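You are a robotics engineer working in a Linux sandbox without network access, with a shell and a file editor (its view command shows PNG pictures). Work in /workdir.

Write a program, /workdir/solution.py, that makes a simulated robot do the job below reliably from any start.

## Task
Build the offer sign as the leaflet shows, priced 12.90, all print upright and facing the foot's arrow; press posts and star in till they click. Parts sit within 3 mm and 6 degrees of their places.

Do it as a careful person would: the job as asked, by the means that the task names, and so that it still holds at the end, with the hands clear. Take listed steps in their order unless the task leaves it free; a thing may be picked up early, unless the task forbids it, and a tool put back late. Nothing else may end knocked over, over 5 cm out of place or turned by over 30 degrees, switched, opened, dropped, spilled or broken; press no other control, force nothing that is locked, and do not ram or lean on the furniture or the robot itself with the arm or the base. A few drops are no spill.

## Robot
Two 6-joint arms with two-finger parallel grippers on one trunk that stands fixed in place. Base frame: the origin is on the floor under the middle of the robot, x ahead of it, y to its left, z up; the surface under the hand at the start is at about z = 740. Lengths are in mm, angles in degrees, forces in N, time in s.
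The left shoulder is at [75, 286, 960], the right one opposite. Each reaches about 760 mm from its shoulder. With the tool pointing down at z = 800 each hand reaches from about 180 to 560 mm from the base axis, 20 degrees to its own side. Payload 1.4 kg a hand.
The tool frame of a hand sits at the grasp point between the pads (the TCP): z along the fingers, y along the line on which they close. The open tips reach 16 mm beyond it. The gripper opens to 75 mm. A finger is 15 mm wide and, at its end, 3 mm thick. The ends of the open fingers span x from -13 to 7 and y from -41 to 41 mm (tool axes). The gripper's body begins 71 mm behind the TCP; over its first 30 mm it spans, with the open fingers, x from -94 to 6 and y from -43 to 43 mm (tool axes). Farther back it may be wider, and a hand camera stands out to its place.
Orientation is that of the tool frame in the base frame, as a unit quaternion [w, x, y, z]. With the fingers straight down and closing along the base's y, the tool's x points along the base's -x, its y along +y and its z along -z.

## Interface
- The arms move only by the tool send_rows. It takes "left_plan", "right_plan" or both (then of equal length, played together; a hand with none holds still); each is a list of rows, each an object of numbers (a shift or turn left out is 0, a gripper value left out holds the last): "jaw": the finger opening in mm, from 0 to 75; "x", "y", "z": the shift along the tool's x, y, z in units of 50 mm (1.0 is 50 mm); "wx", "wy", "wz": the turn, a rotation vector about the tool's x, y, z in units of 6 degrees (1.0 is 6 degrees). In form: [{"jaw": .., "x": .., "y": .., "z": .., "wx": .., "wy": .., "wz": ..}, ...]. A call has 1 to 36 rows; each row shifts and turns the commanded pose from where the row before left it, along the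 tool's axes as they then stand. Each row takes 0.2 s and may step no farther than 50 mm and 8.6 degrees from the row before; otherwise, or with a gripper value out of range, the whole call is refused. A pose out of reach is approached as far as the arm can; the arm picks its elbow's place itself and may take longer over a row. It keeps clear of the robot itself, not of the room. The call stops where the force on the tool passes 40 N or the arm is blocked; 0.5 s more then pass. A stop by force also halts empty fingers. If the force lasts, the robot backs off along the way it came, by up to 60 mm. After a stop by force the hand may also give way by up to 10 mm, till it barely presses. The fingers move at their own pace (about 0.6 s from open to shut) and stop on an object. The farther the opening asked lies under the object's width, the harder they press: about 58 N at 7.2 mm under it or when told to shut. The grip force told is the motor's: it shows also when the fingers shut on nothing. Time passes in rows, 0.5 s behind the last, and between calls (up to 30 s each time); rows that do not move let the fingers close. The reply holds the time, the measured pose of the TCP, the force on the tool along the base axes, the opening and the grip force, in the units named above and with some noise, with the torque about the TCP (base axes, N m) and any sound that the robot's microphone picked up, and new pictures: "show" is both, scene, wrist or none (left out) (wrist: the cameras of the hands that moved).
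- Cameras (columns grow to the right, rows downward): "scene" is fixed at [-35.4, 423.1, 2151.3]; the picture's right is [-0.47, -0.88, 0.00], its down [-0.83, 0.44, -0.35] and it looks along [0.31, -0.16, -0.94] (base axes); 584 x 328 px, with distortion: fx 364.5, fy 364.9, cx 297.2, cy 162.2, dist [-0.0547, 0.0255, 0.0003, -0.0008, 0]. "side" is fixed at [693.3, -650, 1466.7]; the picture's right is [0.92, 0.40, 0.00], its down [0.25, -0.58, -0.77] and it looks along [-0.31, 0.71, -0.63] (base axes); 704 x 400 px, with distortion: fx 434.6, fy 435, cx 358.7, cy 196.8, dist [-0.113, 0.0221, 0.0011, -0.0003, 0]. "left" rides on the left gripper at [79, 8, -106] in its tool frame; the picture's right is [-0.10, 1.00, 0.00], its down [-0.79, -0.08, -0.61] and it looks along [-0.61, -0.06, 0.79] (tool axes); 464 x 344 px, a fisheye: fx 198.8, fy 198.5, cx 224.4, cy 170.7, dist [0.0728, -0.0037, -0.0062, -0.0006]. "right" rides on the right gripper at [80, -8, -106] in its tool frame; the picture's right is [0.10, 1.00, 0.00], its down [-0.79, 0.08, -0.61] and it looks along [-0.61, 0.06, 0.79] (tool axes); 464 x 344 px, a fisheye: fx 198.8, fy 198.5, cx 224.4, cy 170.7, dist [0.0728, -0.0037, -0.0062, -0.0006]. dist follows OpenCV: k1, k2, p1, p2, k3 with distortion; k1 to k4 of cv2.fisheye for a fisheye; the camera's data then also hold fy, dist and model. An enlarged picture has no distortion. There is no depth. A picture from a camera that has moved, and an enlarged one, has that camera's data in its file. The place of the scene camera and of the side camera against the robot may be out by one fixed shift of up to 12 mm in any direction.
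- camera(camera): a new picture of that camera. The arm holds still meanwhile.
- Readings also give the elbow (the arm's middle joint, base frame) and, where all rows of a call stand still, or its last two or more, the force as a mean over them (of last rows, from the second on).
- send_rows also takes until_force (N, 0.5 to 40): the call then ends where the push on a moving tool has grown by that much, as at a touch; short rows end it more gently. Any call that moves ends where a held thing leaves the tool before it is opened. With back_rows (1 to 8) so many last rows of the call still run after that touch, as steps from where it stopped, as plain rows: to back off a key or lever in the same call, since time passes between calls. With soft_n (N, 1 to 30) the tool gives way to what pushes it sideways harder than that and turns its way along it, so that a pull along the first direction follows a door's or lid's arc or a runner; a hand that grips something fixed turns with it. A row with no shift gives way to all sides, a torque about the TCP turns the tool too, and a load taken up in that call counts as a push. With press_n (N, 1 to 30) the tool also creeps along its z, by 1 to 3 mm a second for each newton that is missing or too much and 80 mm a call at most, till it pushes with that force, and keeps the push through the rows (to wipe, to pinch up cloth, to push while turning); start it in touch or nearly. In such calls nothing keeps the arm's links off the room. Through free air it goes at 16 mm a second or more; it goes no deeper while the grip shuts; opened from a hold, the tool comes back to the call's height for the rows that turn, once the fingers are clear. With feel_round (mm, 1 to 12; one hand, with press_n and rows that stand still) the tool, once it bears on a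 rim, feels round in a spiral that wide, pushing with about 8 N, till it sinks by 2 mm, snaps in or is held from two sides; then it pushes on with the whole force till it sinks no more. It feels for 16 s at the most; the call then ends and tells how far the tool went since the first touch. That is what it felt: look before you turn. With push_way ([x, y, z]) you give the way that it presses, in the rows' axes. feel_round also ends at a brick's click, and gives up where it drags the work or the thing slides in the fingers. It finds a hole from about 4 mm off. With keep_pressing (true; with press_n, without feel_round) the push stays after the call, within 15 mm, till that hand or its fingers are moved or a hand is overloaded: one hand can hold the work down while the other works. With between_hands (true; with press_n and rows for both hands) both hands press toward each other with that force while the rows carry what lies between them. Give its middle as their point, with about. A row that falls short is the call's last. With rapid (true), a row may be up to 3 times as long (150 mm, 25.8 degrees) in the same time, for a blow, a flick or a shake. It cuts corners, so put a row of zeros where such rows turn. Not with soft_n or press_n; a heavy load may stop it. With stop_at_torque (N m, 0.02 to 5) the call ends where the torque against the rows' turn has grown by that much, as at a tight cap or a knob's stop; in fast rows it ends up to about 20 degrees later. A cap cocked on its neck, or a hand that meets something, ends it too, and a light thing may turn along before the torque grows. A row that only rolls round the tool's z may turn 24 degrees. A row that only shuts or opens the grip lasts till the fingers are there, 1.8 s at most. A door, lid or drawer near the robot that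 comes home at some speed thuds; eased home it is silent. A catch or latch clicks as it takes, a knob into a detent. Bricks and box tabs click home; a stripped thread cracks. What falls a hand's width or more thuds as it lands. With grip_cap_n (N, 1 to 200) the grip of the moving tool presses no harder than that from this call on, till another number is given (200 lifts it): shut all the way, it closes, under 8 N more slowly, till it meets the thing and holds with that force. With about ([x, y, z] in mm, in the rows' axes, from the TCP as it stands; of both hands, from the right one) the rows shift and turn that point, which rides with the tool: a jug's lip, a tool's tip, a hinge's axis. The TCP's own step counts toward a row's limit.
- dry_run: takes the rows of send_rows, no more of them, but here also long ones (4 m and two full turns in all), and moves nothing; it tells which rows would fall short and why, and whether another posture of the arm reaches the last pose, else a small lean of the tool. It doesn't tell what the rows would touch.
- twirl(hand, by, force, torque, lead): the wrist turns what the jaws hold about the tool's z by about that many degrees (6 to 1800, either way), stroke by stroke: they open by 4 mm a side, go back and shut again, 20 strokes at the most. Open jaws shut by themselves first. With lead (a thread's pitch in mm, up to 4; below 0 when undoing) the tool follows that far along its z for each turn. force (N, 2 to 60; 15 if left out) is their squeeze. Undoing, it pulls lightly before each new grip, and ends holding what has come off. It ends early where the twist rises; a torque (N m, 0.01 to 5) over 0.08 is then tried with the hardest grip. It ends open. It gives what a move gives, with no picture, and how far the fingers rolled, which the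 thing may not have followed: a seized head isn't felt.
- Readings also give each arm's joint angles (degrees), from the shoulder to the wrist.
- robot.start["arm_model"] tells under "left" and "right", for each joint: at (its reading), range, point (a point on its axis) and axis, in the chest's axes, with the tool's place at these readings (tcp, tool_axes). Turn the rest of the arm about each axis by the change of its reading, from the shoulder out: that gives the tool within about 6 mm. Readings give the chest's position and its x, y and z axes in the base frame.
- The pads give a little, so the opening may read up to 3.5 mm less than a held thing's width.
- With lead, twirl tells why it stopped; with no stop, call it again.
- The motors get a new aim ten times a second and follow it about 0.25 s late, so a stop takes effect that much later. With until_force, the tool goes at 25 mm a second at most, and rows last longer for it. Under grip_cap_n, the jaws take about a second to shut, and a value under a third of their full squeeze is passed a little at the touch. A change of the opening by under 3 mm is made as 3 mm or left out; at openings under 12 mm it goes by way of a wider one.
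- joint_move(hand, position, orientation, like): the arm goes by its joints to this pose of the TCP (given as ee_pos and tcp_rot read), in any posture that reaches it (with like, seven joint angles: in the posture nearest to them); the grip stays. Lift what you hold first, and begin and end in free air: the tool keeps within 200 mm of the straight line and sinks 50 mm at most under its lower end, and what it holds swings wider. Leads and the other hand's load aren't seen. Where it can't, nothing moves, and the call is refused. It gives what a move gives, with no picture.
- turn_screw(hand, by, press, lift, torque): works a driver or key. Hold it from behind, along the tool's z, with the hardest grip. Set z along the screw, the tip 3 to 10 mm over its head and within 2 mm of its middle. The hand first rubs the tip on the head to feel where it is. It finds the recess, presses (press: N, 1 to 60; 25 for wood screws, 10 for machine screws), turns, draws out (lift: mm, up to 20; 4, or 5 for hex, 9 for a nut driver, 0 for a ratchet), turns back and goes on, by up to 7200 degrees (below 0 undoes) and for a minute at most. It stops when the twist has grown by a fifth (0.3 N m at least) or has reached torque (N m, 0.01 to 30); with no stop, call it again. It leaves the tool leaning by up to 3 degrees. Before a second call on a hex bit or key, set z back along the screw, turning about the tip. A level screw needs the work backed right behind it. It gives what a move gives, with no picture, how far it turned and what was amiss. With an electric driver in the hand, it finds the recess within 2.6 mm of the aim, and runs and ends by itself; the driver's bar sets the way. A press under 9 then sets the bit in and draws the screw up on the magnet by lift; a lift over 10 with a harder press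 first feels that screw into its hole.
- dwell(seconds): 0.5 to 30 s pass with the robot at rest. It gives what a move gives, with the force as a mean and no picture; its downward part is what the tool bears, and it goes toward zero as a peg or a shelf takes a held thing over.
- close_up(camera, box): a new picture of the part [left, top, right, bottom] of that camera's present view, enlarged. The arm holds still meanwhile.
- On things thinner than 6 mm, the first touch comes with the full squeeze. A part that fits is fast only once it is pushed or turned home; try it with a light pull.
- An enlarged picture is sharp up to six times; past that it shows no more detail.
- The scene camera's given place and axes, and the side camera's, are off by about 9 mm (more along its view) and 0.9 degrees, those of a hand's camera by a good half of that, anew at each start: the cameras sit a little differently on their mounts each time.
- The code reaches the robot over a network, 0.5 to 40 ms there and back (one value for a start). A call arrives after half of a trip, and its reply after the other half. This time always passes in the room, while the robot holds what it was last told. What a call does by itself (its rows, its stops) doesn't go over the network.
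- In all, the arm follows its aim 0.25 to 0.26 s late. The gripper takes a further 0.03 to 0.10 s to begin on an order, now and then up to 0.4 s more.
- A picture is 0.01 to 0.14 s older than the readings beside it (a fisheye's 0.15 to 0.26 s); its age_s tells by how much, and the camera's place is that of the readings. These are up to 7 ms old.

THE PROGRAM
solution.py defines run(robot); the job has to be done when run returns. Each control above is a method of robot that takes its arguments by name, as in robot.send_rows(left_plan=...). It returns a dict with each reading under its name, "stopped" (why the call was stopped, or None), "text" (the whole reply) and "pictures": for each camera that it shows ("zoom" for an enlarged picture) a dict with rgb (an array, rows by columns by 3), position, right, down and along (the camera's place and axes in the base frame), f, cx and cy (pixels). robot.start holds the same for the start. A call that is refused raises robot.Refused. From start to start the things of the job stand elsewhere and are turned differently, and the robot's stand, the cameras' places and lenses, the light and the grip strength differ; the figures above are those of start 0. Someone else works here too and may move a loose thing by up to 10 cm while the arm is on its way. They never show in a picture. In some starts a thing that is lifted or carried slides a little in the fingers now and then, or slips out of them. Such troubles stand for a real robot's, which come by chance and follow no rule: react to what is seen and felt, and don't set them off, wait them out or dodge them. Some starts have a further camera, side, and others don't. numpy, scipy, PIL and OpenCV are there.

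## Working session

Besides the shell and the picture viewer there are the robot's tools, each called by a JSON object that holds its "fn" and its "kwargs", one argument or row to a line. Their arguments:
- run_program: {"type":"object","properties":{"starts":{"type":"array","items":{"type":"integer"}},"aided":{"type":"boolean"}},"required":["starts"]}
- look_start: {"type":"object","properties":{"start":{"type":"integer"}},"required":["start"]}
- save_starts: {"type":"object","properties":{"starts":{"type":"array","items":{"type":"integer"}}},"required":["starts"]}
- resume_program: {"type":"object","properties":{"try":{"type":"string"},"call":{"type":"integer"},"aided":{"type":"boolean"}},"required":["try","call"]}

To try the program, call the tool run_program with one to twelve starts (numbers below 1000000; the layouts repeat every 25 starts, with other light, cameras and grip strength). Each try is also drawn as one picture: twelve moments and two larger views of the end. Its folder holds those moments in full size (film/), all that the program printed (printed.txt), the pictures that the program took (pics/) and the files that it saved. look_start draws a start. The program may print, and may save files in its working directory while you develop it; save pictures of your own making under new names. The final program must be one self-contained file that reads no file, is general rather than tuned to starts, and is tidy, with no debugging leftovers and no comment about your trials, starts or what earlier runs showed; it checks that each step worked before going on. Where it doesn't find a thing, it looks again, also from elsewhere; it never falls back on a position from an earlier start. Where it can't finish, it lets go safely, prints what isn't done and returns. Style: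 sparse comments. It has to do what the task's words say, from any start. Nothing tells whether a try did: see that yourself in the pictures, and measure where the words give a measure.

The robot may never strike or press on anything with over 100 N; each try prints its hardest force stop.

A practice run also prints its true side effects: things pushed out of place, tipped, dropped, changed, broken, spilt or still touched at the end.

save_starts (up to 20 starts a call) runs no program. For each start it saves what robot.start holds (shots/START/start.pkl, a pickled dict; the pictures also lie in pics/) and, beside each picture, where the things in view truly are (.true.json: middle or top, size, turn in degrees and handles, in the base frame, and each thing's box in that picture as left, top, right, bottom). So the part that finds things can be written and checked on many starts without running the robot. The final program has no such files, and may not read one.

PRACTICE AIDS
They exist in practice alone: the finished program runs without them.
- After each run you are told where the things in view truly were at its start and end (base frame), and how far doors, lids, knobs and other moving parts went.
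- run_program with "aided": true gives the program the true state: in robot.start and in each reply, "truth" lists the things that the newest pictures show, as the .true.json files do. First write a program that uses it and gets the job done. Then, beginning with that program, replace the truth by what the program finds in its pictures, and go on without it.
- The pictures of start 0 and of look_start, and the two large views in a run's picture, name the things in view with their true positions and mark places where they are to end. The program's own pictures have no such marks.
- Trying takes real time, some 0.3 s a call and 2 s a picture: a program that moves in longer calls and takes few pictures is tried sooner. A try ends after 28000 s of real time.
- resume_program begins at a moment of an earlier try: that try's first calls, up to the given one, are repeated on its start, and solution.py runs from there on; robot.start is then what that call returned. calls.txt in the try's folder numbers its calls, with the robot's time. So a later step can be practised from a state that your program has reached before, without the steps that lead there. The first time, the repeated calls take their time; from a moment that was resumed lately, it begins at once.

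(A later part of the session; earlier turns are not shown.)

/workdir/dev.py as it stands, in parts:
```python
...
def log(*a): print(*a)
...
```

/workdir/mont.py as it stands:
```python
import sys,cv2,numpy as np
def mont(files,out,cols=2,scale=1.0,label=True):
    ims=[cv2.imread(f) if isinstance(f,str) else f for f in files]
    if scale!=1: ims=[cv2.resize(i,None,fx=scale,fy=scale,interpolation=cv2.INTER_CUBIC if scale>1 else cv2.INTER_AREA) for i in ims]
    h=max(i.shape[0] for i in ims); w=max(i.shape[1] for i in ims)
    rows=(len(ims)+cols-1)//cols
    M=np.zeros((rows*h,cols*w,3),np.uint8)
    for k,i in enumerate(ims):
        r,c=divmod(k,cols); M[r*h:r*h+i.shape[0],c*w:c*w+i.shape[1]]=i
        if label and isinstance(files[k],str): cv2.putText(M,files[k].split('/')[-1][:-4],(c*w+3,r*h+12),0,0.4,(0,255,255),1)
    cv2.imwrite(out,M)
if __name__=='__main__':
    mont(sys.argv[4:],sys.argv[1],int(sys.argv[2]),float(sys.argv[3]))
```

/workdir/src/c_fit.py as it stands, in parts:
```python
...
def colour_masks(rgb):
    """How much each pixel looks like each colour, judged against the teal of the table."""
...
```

```bash
cd /workdir && grep -v "fit#.*\(near\|close\|held\|hover\)\|lifted\|grasp miss" runs/027_start0/log.txt | sed 's/^\[\([0-9]*\) [0-9]*s\]/\1/' | cut -c1-130
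```

```text
137 == post right m24 x0 z145 yaw90 p30 r0 s0 [-1.  1.]
151 shut 23.7 [-1.2  0.3  0.8 -0.1 -0.  -0.1]
154 in hand [ 0.3 -1.7 -1.1 -0.1 -0.3  0.1]
167   fit#6 mouth d4.0 foot 0.62 post 0.80
167 hover miss 0.7 seen [-1.   0.6 -0.2  0.1 -0.3  0.2] at [ 3.  -3.4  4.5 -7.8 -6.3  0.3] in hand [ 0.4 -3.   1.  -0.2 -0.3 -0.1]
168    guide [ 2.  -3.   1.   1.   0.   0.   1.5] [ 4.9 -5.  -1.2 -8.  -5.9 -0.3]
170    guide [ 5.  -2.   0.   1.   0.   1.2  0.3] [-1.   1.9 -2.4 -7.5 -5.6 -0. ]
171    guide [ 3.  -6.   0.   1.   0.   1.2  2. ] [-0.5  1.4 -6.2 -7.8 -5.8 -0.1]
173    guide [ 8.  -7.   0.   0.   0.   1.   2.5] [ -0.3   2.3 -10.5   0.3   0.    0.2]
175    guide [  3. -22.   0.   0.   0.   0.   3.] [  0.5   1.5 -18.3   0.6   0.1  -0.2]
177    press 8 [1.7 1.4 7.8] [  0.9   1.3 -18.3   0.6   0.   -0.2]
178    press 13 [-0.1  1.  11.6] [  1.2   1.  -18.4   0.5   0.   -0.1]
179    press 17 [ 1.3  2.3 15.4] [  0.6   1.6 -18.4   0.7   0.   -0. ]
180    ! send_rows None ['heard: snap']
180    press 20 [-1.5  1.1 16.6] [ -1.    1.  -19.3   0.5   0.1   0.1]
186   fit#12 seated d2.2 foot 0.55 post 0.77 tileb 0.83 tile 0.28
186 seated [ 0.  -0.  -0.   0.1  0.  -0. ]
186 == name slat left m7 x-40 z32 yaw-0 p10 r0 s30 [1. 0.]
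197 shut 4.2 [ 0.3  0.2  1.   0.3 -0.2  0.2]
200 in hand [ 0.4  0.1 -0.   0.4 -0.1  0.1]
211   fit#19 mouth d3.7 foot 0.78 slatb 0.74 names 0.58 star 0.51 tileb 0.56 tile 0.58 post 0.75 leaf 0.66 post 0.61 pricc 0.43
211 hover miss 0.8 seen [ 1.2  0.2  0.  -0.1  0.1 -0.3] at [-1.6 -0.1  7.1  0.   2.5 -0.3] in hand [ 1.  -0.1  1.4 -0.   0.7  0. ]
212    guide [ 8.  -8.   0.   0.   0.   0.8  1. ] [ 1.  -0.9 -9.2 -0.1 -0.4 -0.2]
214    guide [   3. -133.    0.    0.    0.    0.    0.] [   1.2    0.2 -132.2    0.2   -0.3    0.2]
221   fit#23 seated d3.9 foot 0.64 names 0.80 tileb 0.48 post 0.69 post 0.52
221 seated [ 0.  -0.3  0.3 -0.1  0.2  0.1]
221 == price cassette left m19 x30 z14 yaw180 p15 r0 s24 [1. 0.]
232 shut 17.6 [ 0.3  0.4  1.2 -0.2  0.4 -0.1]
235 in hand [-0.7  0.1  2.2  0.   0.4  0. ]
247   fit#30 mouth d4.9 leaf 0.50 foot 0.72 slatb 0.79 names 0.80 heads 0.47 star 0.41 tileb 0.66 tile 0.63 post 0.74 pricc 0.63 p
247 hover miss 0.5 seen [ 1.2 -0.   0.3 -0.   0.1 -0.1] at [-1.6 -0.3  6.3  0.3  2.6 -0.1] in hand [-0.7 -0.1  2.1 -0.   0.7  0.1]
248    guide [ 8.  -8.   0.   0.   0.   0.8  1. ] [-0.4  0.9 -6.2  0.4  0.   0. ]
250    guide [  3. -97.   0.   0.   0.   0.   0.] [ -1.6  -0.1 -95.7   0.   -0.1  -0.1]
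257   fit#34 seated d5.4 foot 0.66 slatb 0.67 tileb 0.54 post 0.65 post 0.74 pricc 0.60 names 0.82 star 0.45 top  0.23
257 seated [ 0.3  0.7 -0.9  0.  -0.6  0.2]
257 == tile right m24 x6 z56 yaw180 p20 r0 s0 [1. 1.]
267 shut 4.0 [-0.6  0.1  0.6 -0.3 -0.2  0.2]
270 in hand [ 0.2 -0.5  0.6 -0.2 -0.5 -0.4]
285   fit#41 mouth d6.6 leaf 0.24 foot 0.70 slatb 0.57 heads 0.39 tile 0.70 post 0.67 pricc 0.61 names 0.33 postb 0.74
285 hover miss 6.4 seen [ 0.1  0.3 -0.2  0.5  0.2 -0. ] at [-3.1  3.7  3.  -8.3  5.8 -0.6] in hand [-0.1 -0.4  0.2 -0.1 -0.5 -0.6]
294   fit#43 mouth d3.4 leaf 0.25 foot 0.75 slatb 0.57 heads 0.42 tile 0.71 post 0.70 pricc 0.66 names 0.35 postb 0.81
294 hover miss 6.2 seen [-0.   0.2 -0.1  0.2  0.1 -0. ] at [-3.4  3.7  6.5 -8.8  6.  -0.6] in hand [-0.2 -0.4 -0.  -0.1 -0.5 -0.6]
303   fit#45 mouth d8.0 leaf 0.23 foot 0.73 slatb 0.56 names 0.54 heads 0.37 tile 0.69 post 0.70 pricc 0.66 postb 0.79
303 hover miss 5.9 seen [-0.2  0.4 -0.3  0.1 -0.  -0.1] at [-3.8  3.7  5.3 -8.7  5.9 -0.6] in hand [-0.3 -0.4 -0.1 -0.1 -0.5 -0.7]
304    guide [ 2.  -3.   1.   1.   0.   0.   1.5] [-4.3  3.3  0.8 -9.   6.1 -0.6]
306    guide [ 5.  -2.   0.   1.   0.   1.2  0.3] [-3.3  3.4  0.6 -9.3  6.8 -0.6]
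307    guide [ 3.  -6.   0.   1.   0.   1.2  2. ] [-3.3  3.4  0.8 -9.4  6.9 -0.3]
309    guide [ 5.  -2.   0.   1.   0.   2.   0.3] [ 1.   4.9  0.7 -9.1  6.1 -0.3]
310    guide [ 3 -6  0  1  0  2  2] [ 0.9  4.5  1.  -9.1  6.1 -0.1]
312    guide [ 5.  -2.   0.   1.   0.   2.8  0.3] [ 3.9  6.4  0.9 -8.9  5.3 -0.2]
313    guide [ 3.  -6.   0.   1.   0.   2.8  2. ] [ 3.8  5.8  1.2 -8.9  5.4 -0.2]
315    guide [ 8.  -7.   0.   0.   0.   1.   2.5] [ 4.3  5.4  2.2  0.8 -0.3 -0.3]
317    guide [ 4 -8  0  0  0  0  2] [ 3.7  4.7  2.1  0.9 -0.3 -0.1]
319    guide [ 4 -8  0  0  0  0  2] [ 3.2  3.8  1.7  0.8 -0.   0. ]
321    guide [ 4 -8  0  0  0  0  2] [ 2.5  2.9  1.9  0.6 -0.   0.3]
323    guide [ 4 -8  0  0  0  0  2] [ 1.5  3.1  1.8  0.4  0.1 -0.2]
335   fit#58 mouth d6.5 leaf 0.20 foot 0.64 slatb 0.52 heads 0.39 tile 0.64 post 0.27 pricc 0.48 names 0.43 postb 0.71
335 hover miss 0.7 seen [ 1.1 -2.6 -0.9  0.5  0.4  0.4] at [-2.4 -5.8  5.  -9.9  6.2  0.6] in hand [-0.2 -0.3  0.2 -0.1 -0.4 -0.7]
344   fit#60 mouth d4.8 leaf 0.18 foot 0.74 slatb 0.61 heads 0.38 tile 0.67 post 0.39 pricc 0.58 names 0.45 postb 0.69
344 hover miss 2.4 seen [-0.4  0.2 -0.4 -0.3 -0.1  0.1] at [ -2.   -2.8   4.7 -10.4   5.3  -0. ] in hand [-0.2 -0.4  0.2 -0.2 -0.4
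353   fit#62 mouth d4.1 leaf 0.22 foot 0.74 slatb 0.60 heads 0.35 tile 0.65 post 0.33 pricc 0.58 names 0.48 postb 0.75
353 hover miss 2.0 seen [ 0.2 -0.   0.6 -0.1  0.1 -0. ] at [-2.1 -2.   5.7 -9.9  5.6 -0. ] in hand [-0.3 -0.4  0.1 -0.2 -0.4 -0.7]
354    guide [ 2.  -3.   1.   1.   0.   0.   1.5] [-0.8 -0.9 -5.2 -9.7  5.3 -0. ]
356    guide [ 5.  -2.   0.   1.   0.   1.2  0.3] [ -0.1   0.3  -3.9 -10.    5.7  -0.1]
357    guide [ 3.  -6.   0.   1.   0.   1.2  2. ] [ -0.3  -0.7  -4.8 -10.2   6.    0. ]
359    guide [ 5.  -2.   0.   1.   0.   2.   0.3] [-0.1  0.7 -2.2 -9.8  5.7 -0.1]
360    guide [ 3 -6  0  1  0  2  2] [ -0.4  -0.2  -5.4 -10.1   6.   -0. ]
362    guide [ 5.  -2.   0.   1.   0.   2.8  0.3] [ 1.   1.1 -2.5 -9.7  5.5 -0. ]
363    guide [ 3.  -6.   0.   1.   0.   2.8  2. ] [ -0.1   0.5  -5.4 -10.    6.    0.1]
365    guide [ 8.  -7.   0.   0.   0.   1.   2.5] [  1.1   0.1 -10.    0.1  -0.4  -0. ]
367    guide [  3. -12.   0.   0.   0.   0.   3.] [ -0.1  -0.5 -12.1  -0.1  -0.    0. ]
374   fit#70 seated d5.1 foot 0.83 tile 0.56 post 0.24 pricc 0.38 postb 0.78
374 seated [ 0.5 -0.5 -2.7  0.3 -0.2  0.1]
374 == tile right m27 x0 z56 yaw180 p10 r0 s0 [1. 1.]
383 shut 4.0 [-0.5 -0.2  0.4 -0.1 -0.1 -0. ]
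386 in hand [-1.1 -0.2 -1.6  0.3 -1.5 -0.2]
397   fit#77 mouth d5.2 foot 0.77 slatb 0.58 tile 0.34 tile 0.68 post 0.27 pricc 0.53 names 0.53 tileb 0.37 tile 0.44 postb 0.44
397 hover miss 0.5 seen [ 0.8 -1.7 -0.   0.1 -0.   0.1] at [-3.5 -4.4  5.4 -9.9  5.8  0.2] in hand [ 0.1 -0.2  0.5  0.1 -0.1 -0.5]
406   fit#79 mouth d7.1 foot 0.76 slatb 0.54 tile 0.24 tile 0.67 post 0.27 pricc 0.55 names 0.53 tileb 0.38 tile 0.46 postb 0.43
406 hover miss 0.8 seen [-0.7  1.7  0.1 -0.   0.1 -0.2] at [-4.  -1.1  6.7 -9.9  6.1 -0. ] in hand [-0.  -0.2  0.4  0.1 -0.1 -0.5]
411   fit#81 mouth d5.1 foot 0.75 slatb 0.59 tile 0.25 tile 0.67 post 0.30 pricc 0.56 names 0.54 tileb 0.39 tile 0.43 postb 0.33
411 hover miss 0.6 seen [-0.3  0.4 -0.2  0.1 -0.  -0.1] at [ -3.5  -2.9   6.3 -10.    5.9  -0.2] in hand [-0.  -0.2  0.3  0.1 -0.1
412    guide [ 2.  -3.   1.   1.   0.   0.   1.5] [ -4.9  -4.2   0.  -10.2   6.1  -0. ]
414    guide [ 5.  -2.   0.   1.   0.   1.2  0.3] [-1.3  2.3 -1.6 -9.7  6.   0.1]
415    guide [ 3.  -6.   0.   1.   0.   1.2  2. ] [ -0.4  -0.1  -3.1 -10.    6.2   0.1]
417    guide [ 5.  -2.   0.   1.   0.   2.   0.3] [-0.1  2.5 -3.2 -9.7  5.9 -0.1]
418    guide [ 3 -6  0  1  0  2  2] [-0.6  0.4 -5.1 -9.9  6.1  0.1]
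420    guide [ 5.  -2.   0.   1.   0.   2.8  0.3] [-0.1  1.9 -5.3 -9.7  5.7 -0.1]
421    guide [ 3.  -6.   0.   1.   0.   2.8  2. ] [-0.2  1.5 -6.1 -9.7  5.8 -0.1]
423    guide [ 8.  -7.   0.   0.   0.   1.   2.5] [  2.    1.3 -12.3   0.2  -0.9   0. ]
425    guide [  3. -12.   0.   0.   0.   0.   3.] [  0.6   0.8 -12.6   0.   -0.1   0.1]
432   fit#89 seated d6.4 foot 0.87 slatb 0.14 tile 0.36 tile 0.64 post 0.67 pricc 0.42 postb 0.24
432 seated [ 1.2  0.2 -2.8  0.3  0.1 -0.1]
432 == tile right m27 x0 z56 yaw180 p0 r0 s0 [1. 1.]
441 shut 4.2 [ 0.4 -0.5  0.9 -0.   0.  -0.3]
444 in hand [-0.7 -0.1 -0.1  0.3  0.4 -0.2]
459   fit#96 mouth d4.3 foot 0.70 slatb 0.66 tile 0.64 tile 0.03 post 0.37 pricc 0.53 names 0.35 postb 0.61
459 hover miss 3.9 seen [ 0.7  0.4 -0.4 -0.1 -0.2 -0. ] at [ -4.3  -5.1  10.3 -11.    6.1   0.1] in hand [ 0.5 -0.1  1.9  0.1  0.4
468   fit#98 mouth d7.5 foot 0.63 slatb 0.67 tile 0.52 tile 0.32 post 0.52 pricc 0.52 names 0.72 postb 0.43
468 hover miss 6.7 seen [ 0.5 -2.2 -0.2 -0.   0.1  0.1] at [ -7.4  -8.8  -0.4 -10.6   6.5   0. ] in hand [ 0.6 -0.1  2.1  0.1  0.4
477   fit#100 mouth d4.5 foot 0.69 slatb 0.68 tile 0.56 tile 0.28 post 0.42 pricc 0.58 names 0.62 postb 0.48
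477 hover miss 4.5 seen [ 0.1 -1.1  0.2 -0.   0.1  0. ] at [ -6.6  -6.6   9.3 -10.8   6.6   0.2] in hand [ 0.6 -0.2  2.2  0.   0.5
478    guide [ 2.  -3.   1.   1.   0.   0.   1.5] [ -9.1  -9.4  -0.4 -11.3   6.9   0.2]
480    guide [ 5.  -2.   0.   1.   0.   1.2  0.3] [ -4.2  -8.2   0.4 -11.8   6.7   0.4]
481    guide [ 3.  -6.   0.   1.   0.   1.2  2. ] [ -4.4  -8.6  -0.1 -11.9   6.8   0.4]
483    guide [ 5.  -2.   0.   1.   0.   2.   0.3] [ 8.5  2.2  0.1 -9.9  4.3  0.1]
484    guide [ 3 -6  0  1  0  2  2] [  7.8   1.1   0.2 -10.1   4.7  -0. ]
486    guide [ 5.  -2.   0.   1.   0.   2.8  0.3] [ 9.5  2.5  0.1 -9.9  4.2 -0.1]
487    guide [ 3.  -6.   0.   1.   0.   2.8  2. ] [10.3  1.5  0.4 -9.8  4.2  0.1]
489    guide [ 8.  -7.   0.   0.   0.   1.   2.5] [10.   1.1  1.9 -0.3 -1.3  0.5]
491    guide [ 4 -8  0  0  0  0  2] [ 8.5  1.8  1.8 -0.1 -1.6  0.2]
493    guide [ 4 -8  0  0  0  0  2] [ 9.3  0.2  1.7 -0.2 -1.4 -0.1]
495    guide [ 4 -8  0  0  0  0  2] [ 7.9  1.6  1.6 -0.1 -1.1  0.2]
497    guide [ 4 -8  0  0  0  0  2] [ 8.7 -0.4  1.9 -0.1 -1.1 -0.4]
512   fit#113 mouth d3.7 foot 0.72 slatb 0.72 tile 0.70 tile 0.12 post 0.54 pricc 0.55 names 0.74 postb 0.49
512 hover miss 1.2 seen [ 1.2 -1.2 -0.9  0.4 -0.   0.4] at [-2.1 -3.6  6.8 -9.7  5.9  0.1] in hand [ 0.4 -0.1  2.   0.1  0.5 -0.4]
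521   fit#115 mouth d10.0 foot 0.71 slatb 0.63 tile 0.66 tile 0.14 post 0.54 pricc 0.49 names 0.74 postb 0.48
521 hover miss 2.0 seen [-0.1 -0.6  0.2 -0.1  0.1  0. ] at [ -2.2  -2.9   4.9 -10.1   5.5  -0.1] in hand [ 0.3 -0.1  2.   0.1  0.5
530   fit#117 mouth d3.1 foot 0.71 slatb 0.66 tile 0.66 tile 0.13 post 0.49 pricc 0.54 names 0.73 postb 0.63
530 hover miss 1.9 seen [ 0.1 -0.   0.1 -0.  -0.  -0. ] at [ -2.2  -1.9   6.9 -10.    5.9   0. ] in hand [ 0.4 -0.1  2.   0.1  0.5
531    guide [ 2.  -3.   1.   1.   0.   0.   1.5] [-1.3 -1.1 -6.2 -9.7  5.4 -0.2]
533    guide [ 5.  -2.   0.   1.   0.   1.2  0.3] [ -0.8  -0.5  -6.  -10.    5.8  -0. ]
534    guide [ 3.  -6.   0.   1.   0.   1.2  2. ] [ -0.8  -0.6  -6.2 -10.    6.1  -0. ]
536    guide [ 8.  -7.   0.   0.   0.   1.   2.5] [  1.6   0.3 -11.3  -0.1  -0.3   0.1]
538    guide [  3. -12.   0.   0.   0.   0.   3.] [  0.1  -1.2 -12.   -0.1  -0.3  -0.2]
545   fit#123 seated d6.1 foot 0.79 tile 0.59 tile 0.04 pricc 0.44 postb 0.61
545 seated [-0.1 -0.  -2.7  0.2 -0.1 -0.2]
545 == tile right m24 x6 z56 yaw180 p0 r0 s0 [-1.  1.]
554 shut 4.2 [ 1.2  0.4  0.3 -0.3 -0.1  0. ]
557 in hand [-2.2  0.1 -1.1  0.5 -0.9  0. ]
572   fit#130 mouth d5.0 foot 0.04 names 0.57 tile 0.55 post 0.77 pricc 0.52 tile 0.08 postb 0.66
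572 hover miss 6.8 seen [ 0.3  0.9 -0.   0.5 -0.  -0.1] at [ 7.7  4.1  2.7 -8.3 -6.9 -0.2] in hand [-2.   0.1  0.7  0.4 -0.1 -0.3]
581   fit#132 mouth d5.9 foot 0.03 names 0.07 tile 0.63 post 0.62 pricc 0.46 tile 0.16 postb 0.60
581 hover miss 6.9 seen [ 0.1  0.2  0.   0.   0.1 -0.1] at [ 6.4  4.1  5.4 -8.4 -6.2 -0.3] in hand [-2.2  0.2  0.6  0.4  0.1 -0.4]
590   fit#134 mouth d4.3 foot 0.03 names 0.42 tile 0.68 post 0.80 pricc 0.56 tile 0.20 postb 0.54
590 hover miss 6.2 seen [ 0.1  0.6 -0.5  0.1 -0.  -0.1] at [ 5.2  4.1  5.1 -8.6 -6.1 -0.3] in hand [-2.3  0.2  0.6  0.4  0.2 -0.5]
591    guide [ 2.  -3.   1.   1.   0.   0.   1.5] [ 5.2  3.8  0.3 -8.6 -6.  -0.1]
593    guide [ 5.  -2.   0.   1.   0.   1.2  0.3] [ 0.3  6.3  0.3 -9.  -6.3 -0.2]
594    guide [ 3.  -6.   0.   1.   0.   1.2  2. ] [ 0.3  5.4  0.1 -9.  -6.2 -0.2]
596    guide [ 5.  -2.   0.   1.   0.   2.   0.3] [-2.1  7.   0.1 -8.7 -5.6 -0.1]
597    guide [ 3 -6  0  1  0  2  2] [-2.9  7.3 -0.2 -8.7 -5.6 -0.3]
599    guide [ 5.  -2.   0.   1.   0.   2.8  0.3] [-12.5   9.8   0.2  -8.   -3.7  -0.2]
600    guide [ 3.  -6.   0.   1.   0.   2.8  2. ] [-13.5   9.4   0.2  -8.   -3.5  -0.2]
602    guide [ 8.  -7.   0.   0.   0.   1.   2.5] [-13.2   6.3   3.4   0.4   2.9   0.2]
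604    guide [ 4 -8  0  0  0  0  2] [-10.    3.8   3.2   0.3   2.3   0. ]
606    guide [ 4 -8  0  0  0  0  2] [-9.4  3.   3.2  0.2  2.2 -0.4]
608    guide [ 4 -8  0  0  0  0  2] [-8.4  3.1  2.8  0.2  1.8  0.1]
610    guide [ 4 -8  0  0  0  0  2] [-7.8  3.   2.8  0.2  1.7 -0.3]
625   fit#147 mouth d4.4 foot 0.05 tile 0.52 post 0.82 pricc 0.45 names 0.75 tile 0.20
625 hover miss 1.4 seen [-1.1  1.1 -0.6  0.4  0.  -0.2] at [ 1.4 -1.4  5.4 -9.5 -5.7 -0.3] in hand [-2.6  0.1  0.7  0.3 -0.  -0.6]
634   fit#149 mouth d4.0 foot 0.09 tile 0.44 tile 0.53 post 0.77 pricc 0.52 names 0.73
634 hover miss 3.4 seen [ 0.2  0.3 -0.5  0.2 -0.1 -0.1] at [  1.5  -4.1   7.9 -10.3  -5.4   0.1] in hand [-2.7  0.1  0.8  0.3  0.1
643   fit#151 mouth d3.4 foot 0.03 tile 0.48 tile 0.54 post 0.77 pricc 0.48 names 0.75
643 hover miss 2.6 seen [-0.  -0.2 -0.1 -0.   0.   0. ] at [  1.5  -3.9   5.8 -10.2  -5.5  -0. ] in hand [-2.8  0.   0.8  0.3  0.1
644    guide [ 2.  -3.   1.   1.   0.   0.   1.5] [  0.2  -4.6  -0.2 -10.5  -5.2   0.2]
646    guide [ 5.  -2.   0.   1.   0.   1.2  0.3] [-4.3  3.8 -1.1 -9.3 -5.2 -0.1]
647    guide [ 3.  -6.   0.   1.   0.   1.2  2. ] [-3.   1.6 -6.6 -9.8 -5.4  0. ]
649    guide [ 8.  -7.   0.   0.   0.   1.   2.5] [ -3.4   1.4 -10.2   0.1   0.5  -0.2]
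651    guide [  3. -12.   0.   0.   0.   0.   3.] [ -1.4  -1.5 -12.8  -0.4   0.3  -0.2]
658   fit#157 seated d3.5 foot 0.91 tile 0.40 tile 0.48 post 0.67 pricc 0.22
658 seated [-0.2 -0.2 -1.8  0.4  0.3  0.3]
658 == header slat left m24 x20 z32 yaw-0 p10 r0 s0 [1. 0.]
667 shut 4.2 [ 0.5 -0.3 -0.  -0.2  0.2 -0.1]
670 in hand [ 0.6 -0.4 -1.9 -0.5 -0.5  0.6]
681   fit#164 mouth d3.5 foot 0.74 slatb 0.73 heads 0.55 star 0.53 tileb 0.60 tile 0.43 post 0.64 pricc 0.34 names 0.82 tile 0.47 
681 hover miss 0.8 seen [ 0.5  0.6 -0.6 -0.6  0.1 -0.1] at [-2.   0.6  6.2 -0.2  2.6 -0.5] in hand [ 2.7 -0.5  0.6 -0.7  0.2  0.5]
682    guide [ 8.  -8.   0.   0.   0.   0.8  1. ] [  0.7  -0.2 -11.7  -0.3  -0.2   0.4]
684    guide [  3. -45.   0.   0.   0.   0.   3.] [ -0.5   0.4 -42.5   0.4  -0.3   0.3]
691   fit#168 seated d5.4 foot 0.77 slatb 0.58 heads 0.86 tileb 0.64 tile 0.38 post 0.59 post 0.76 pricc 0.39 names 0.82 tile 0.50
691 seated [ 0.  -0.9  0.9 -1.8 -0.1 -0.2]
691 == top rail left m23 x0 z12 yaw-0 p30 r0 s0 [0. 0.]
703 shut 21.4 [ 0.5  2.4  0.5 -0.5 -0.   0.2]
706 in hand [-1.5 -0.   1.1  0.1  0.4  0.2]
721   fit#175 mouth d3.0 leaf 0.77 foot 0.66 slatb 0.80 star 0.19 tileb 0.74 tile 0.44 postb 0.84 top  0.64 names 0.72 heads 0.41 
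721 hover miss 1.4 seen [-1.  -0.8  0.2  0.2  0.1 -0.1] at [-1.3  0.5  7.   0.3  0.3 -0.1] in hand [-1.9  0.2  2.   0.6  0.1  0.2]
722    guide [ 8.  -8.   0.   0.   0.   0.8  1. ] [ 0.4  0.6 -5.6 -0.5 -0.3  0. ]
724    guide [  3. -12.   0.   0.   0.   0.   3.] [  0.3   0.5 -11.3   0.2   0.2  -0. ]
731   fit#179 seated d3.8 leaf 0.45 foot 0.74 slatb 0.68 postb 0.57 top  0.80 names 0.80 heads 0.63 star 0.57 tile 0.42 tile 0.20 
731 seated [0.3 0.7 0.3 0.9 0.2 0.1]
731 == star left m24 x0 z52 yaw-0 p20 r0 s0 [ 1. -1.]
741 shut 4.3 [-0.5 -0.4  1.5 -0.1  0.1 -0.1]
744 in hand [ 1.5  0.1  1.1  0.2 -0.1  0.1]
755   fit#186 mouth d5.8 foot 0.59 star 0.44 tileb 0.31 top  0.73 pricc 0.56 heads 0.86 tile 0.76 tile 0.25
755 hover miss 0.6 seen [ 1.6  1.2  0.1 -0.2 -0.1 -0.2] at [-2.5  3.1  6.2 10.   6.8 -0.4] in hand [0.4 0.1 2.9 0.1 0.  0.1]
759   fit#188 mouth d4.3 foot 0.60 star 0.42 tileb 0.25 top  0.72 pricc 0.56 heads 0.86 tile 0.78 tile 0.27
759 hover miss 0.3 seen [ 0.4 -0.1  0.1 -0.   0.  -0. ] at [-4.   2.6  6.5 10.1  6.8  0.1] in hand [ 0.4  0.1  2.7  0.1 -0.   0.1]
760    guide [ 2.  -3.   1.   1.   0.   0.   1.5] [-3.7  4.5  0.4 10.4  7.1 -0.1]
762    guide [ 5.  -2.   0.   1.   0.   1.2  0.3] [ 1.9  0.3 -1.1 10.4  6.8 -0.3]
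763    guide [ 3.  -6.   0.   1.   0.   1.2  2. ] [ 0.4  0.6 -6.   9.9  6.8 -0.1]
765    guide [ 8.  -7.   0.   0.   0.   1.   2.5] [ 0.1 -1.8 -9.5 -0.3 -0.5 -0.1]
767    guide [  3. -12.   0.   0.   0.   0.   3.] [-0.4  0.3 -9.4  0.2  0.3 -0.1]
769    press 8 [ 0.4 -0.7  7.8] [ 0.2  0.6 -9.4  0.3  0.1 -0.1]
770    press 13 [-1.   1.1 11. ] [-0.2 -0.5 -9.3  0.2 -0.1 -0.1]
771    press 17 [-0.9 -0.1 16.3] [-0.4 -0.6 -9.3  0.2  0.   0.1]
772    ! send_rows None ['heard: snap']
772    press 20 [-1.9  2.1 17.2] [ 0.  -0.8 -9.9  0.1 -0.1 -0. ]
778   fit#194 seated d4.0 foot 0.83 star 0.28 top  0.62
778 TROUBLE the star is not where it was
```

```bash
cd /workdir && R=runs/027_start0; R0=runs/026_start2; python3 mont.py v/m.png 4 0.57 $(ls $R/o_041* $R/o_042* $R/o_098* $R/o_099* $R0/o_025* $R0/o_026* $R/o_194* $R/o_195*)
```

```text
(no output)
```

View /workdir/v/m.png

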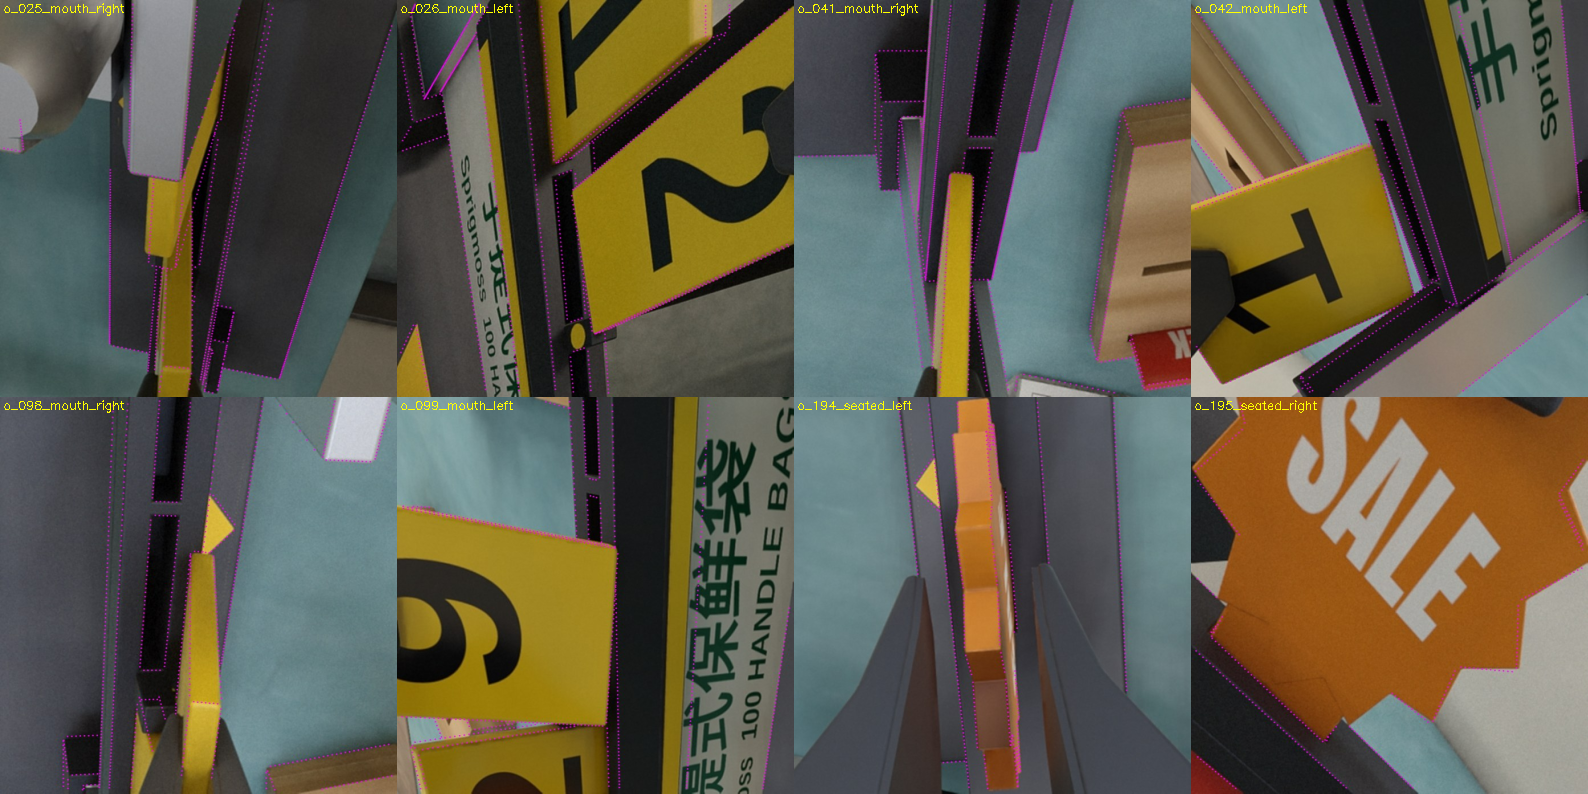

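```bash
cd /workdir && R=runs/027_start0; ls $R/pics | tail -3; python3 mont.py v/m.png 3 0.75 $(ls $R/o_089* $R/o_090* $R/o_080*) ; cat > t6.py <<'E'
from dev import *
fs=sorted(glob.glob('runs/027_start0/pics/*zoom*.png'))[-4:]
for f in fs:
    im=cv2.imread(f)[:,:,::-1]; s=cv2.GaussianBlur(im.astype(np.float32),(0,0),.8); r,g,b=np.log(s+10).transpose(2,0,1)
    m=(r-g>0.3)&(g-b>0.5)&(r-g<1.1)
    M=colour_masks(im); print(f[-20:],m.mean().round(2),np.percentile((r-g)[m],[10,50,90]),np.percentile((b-g)[m],[10,50,90]),M['orange'][m].mean().round(2),M['red'][m].mean().round(2))
E
python3 t6.py
```

```text
835_zoom.png
836_zoom.json
836_zoom.png
t0/pics/824_zoom.png 0.21 [0.5  0.52 0.57] [-1.24 -1.17 -1.03] 0.99 0.02
t0/pics/826_zoom.png 0.21 [0.5  0.52 0.56] [-1.23 -1.17 -1.01] 0.99 0.02
t0/pics/835_zoom.png 0.07 [0.38 0.43 0.6 ] [-1.13 -0.82 -0.56] 0.87 0.06
t0/pics/836_zoom.png 0.51 [0.5  0.53 0.56] [-1.19 -1.12 -0.99] 0.99 0.01
```

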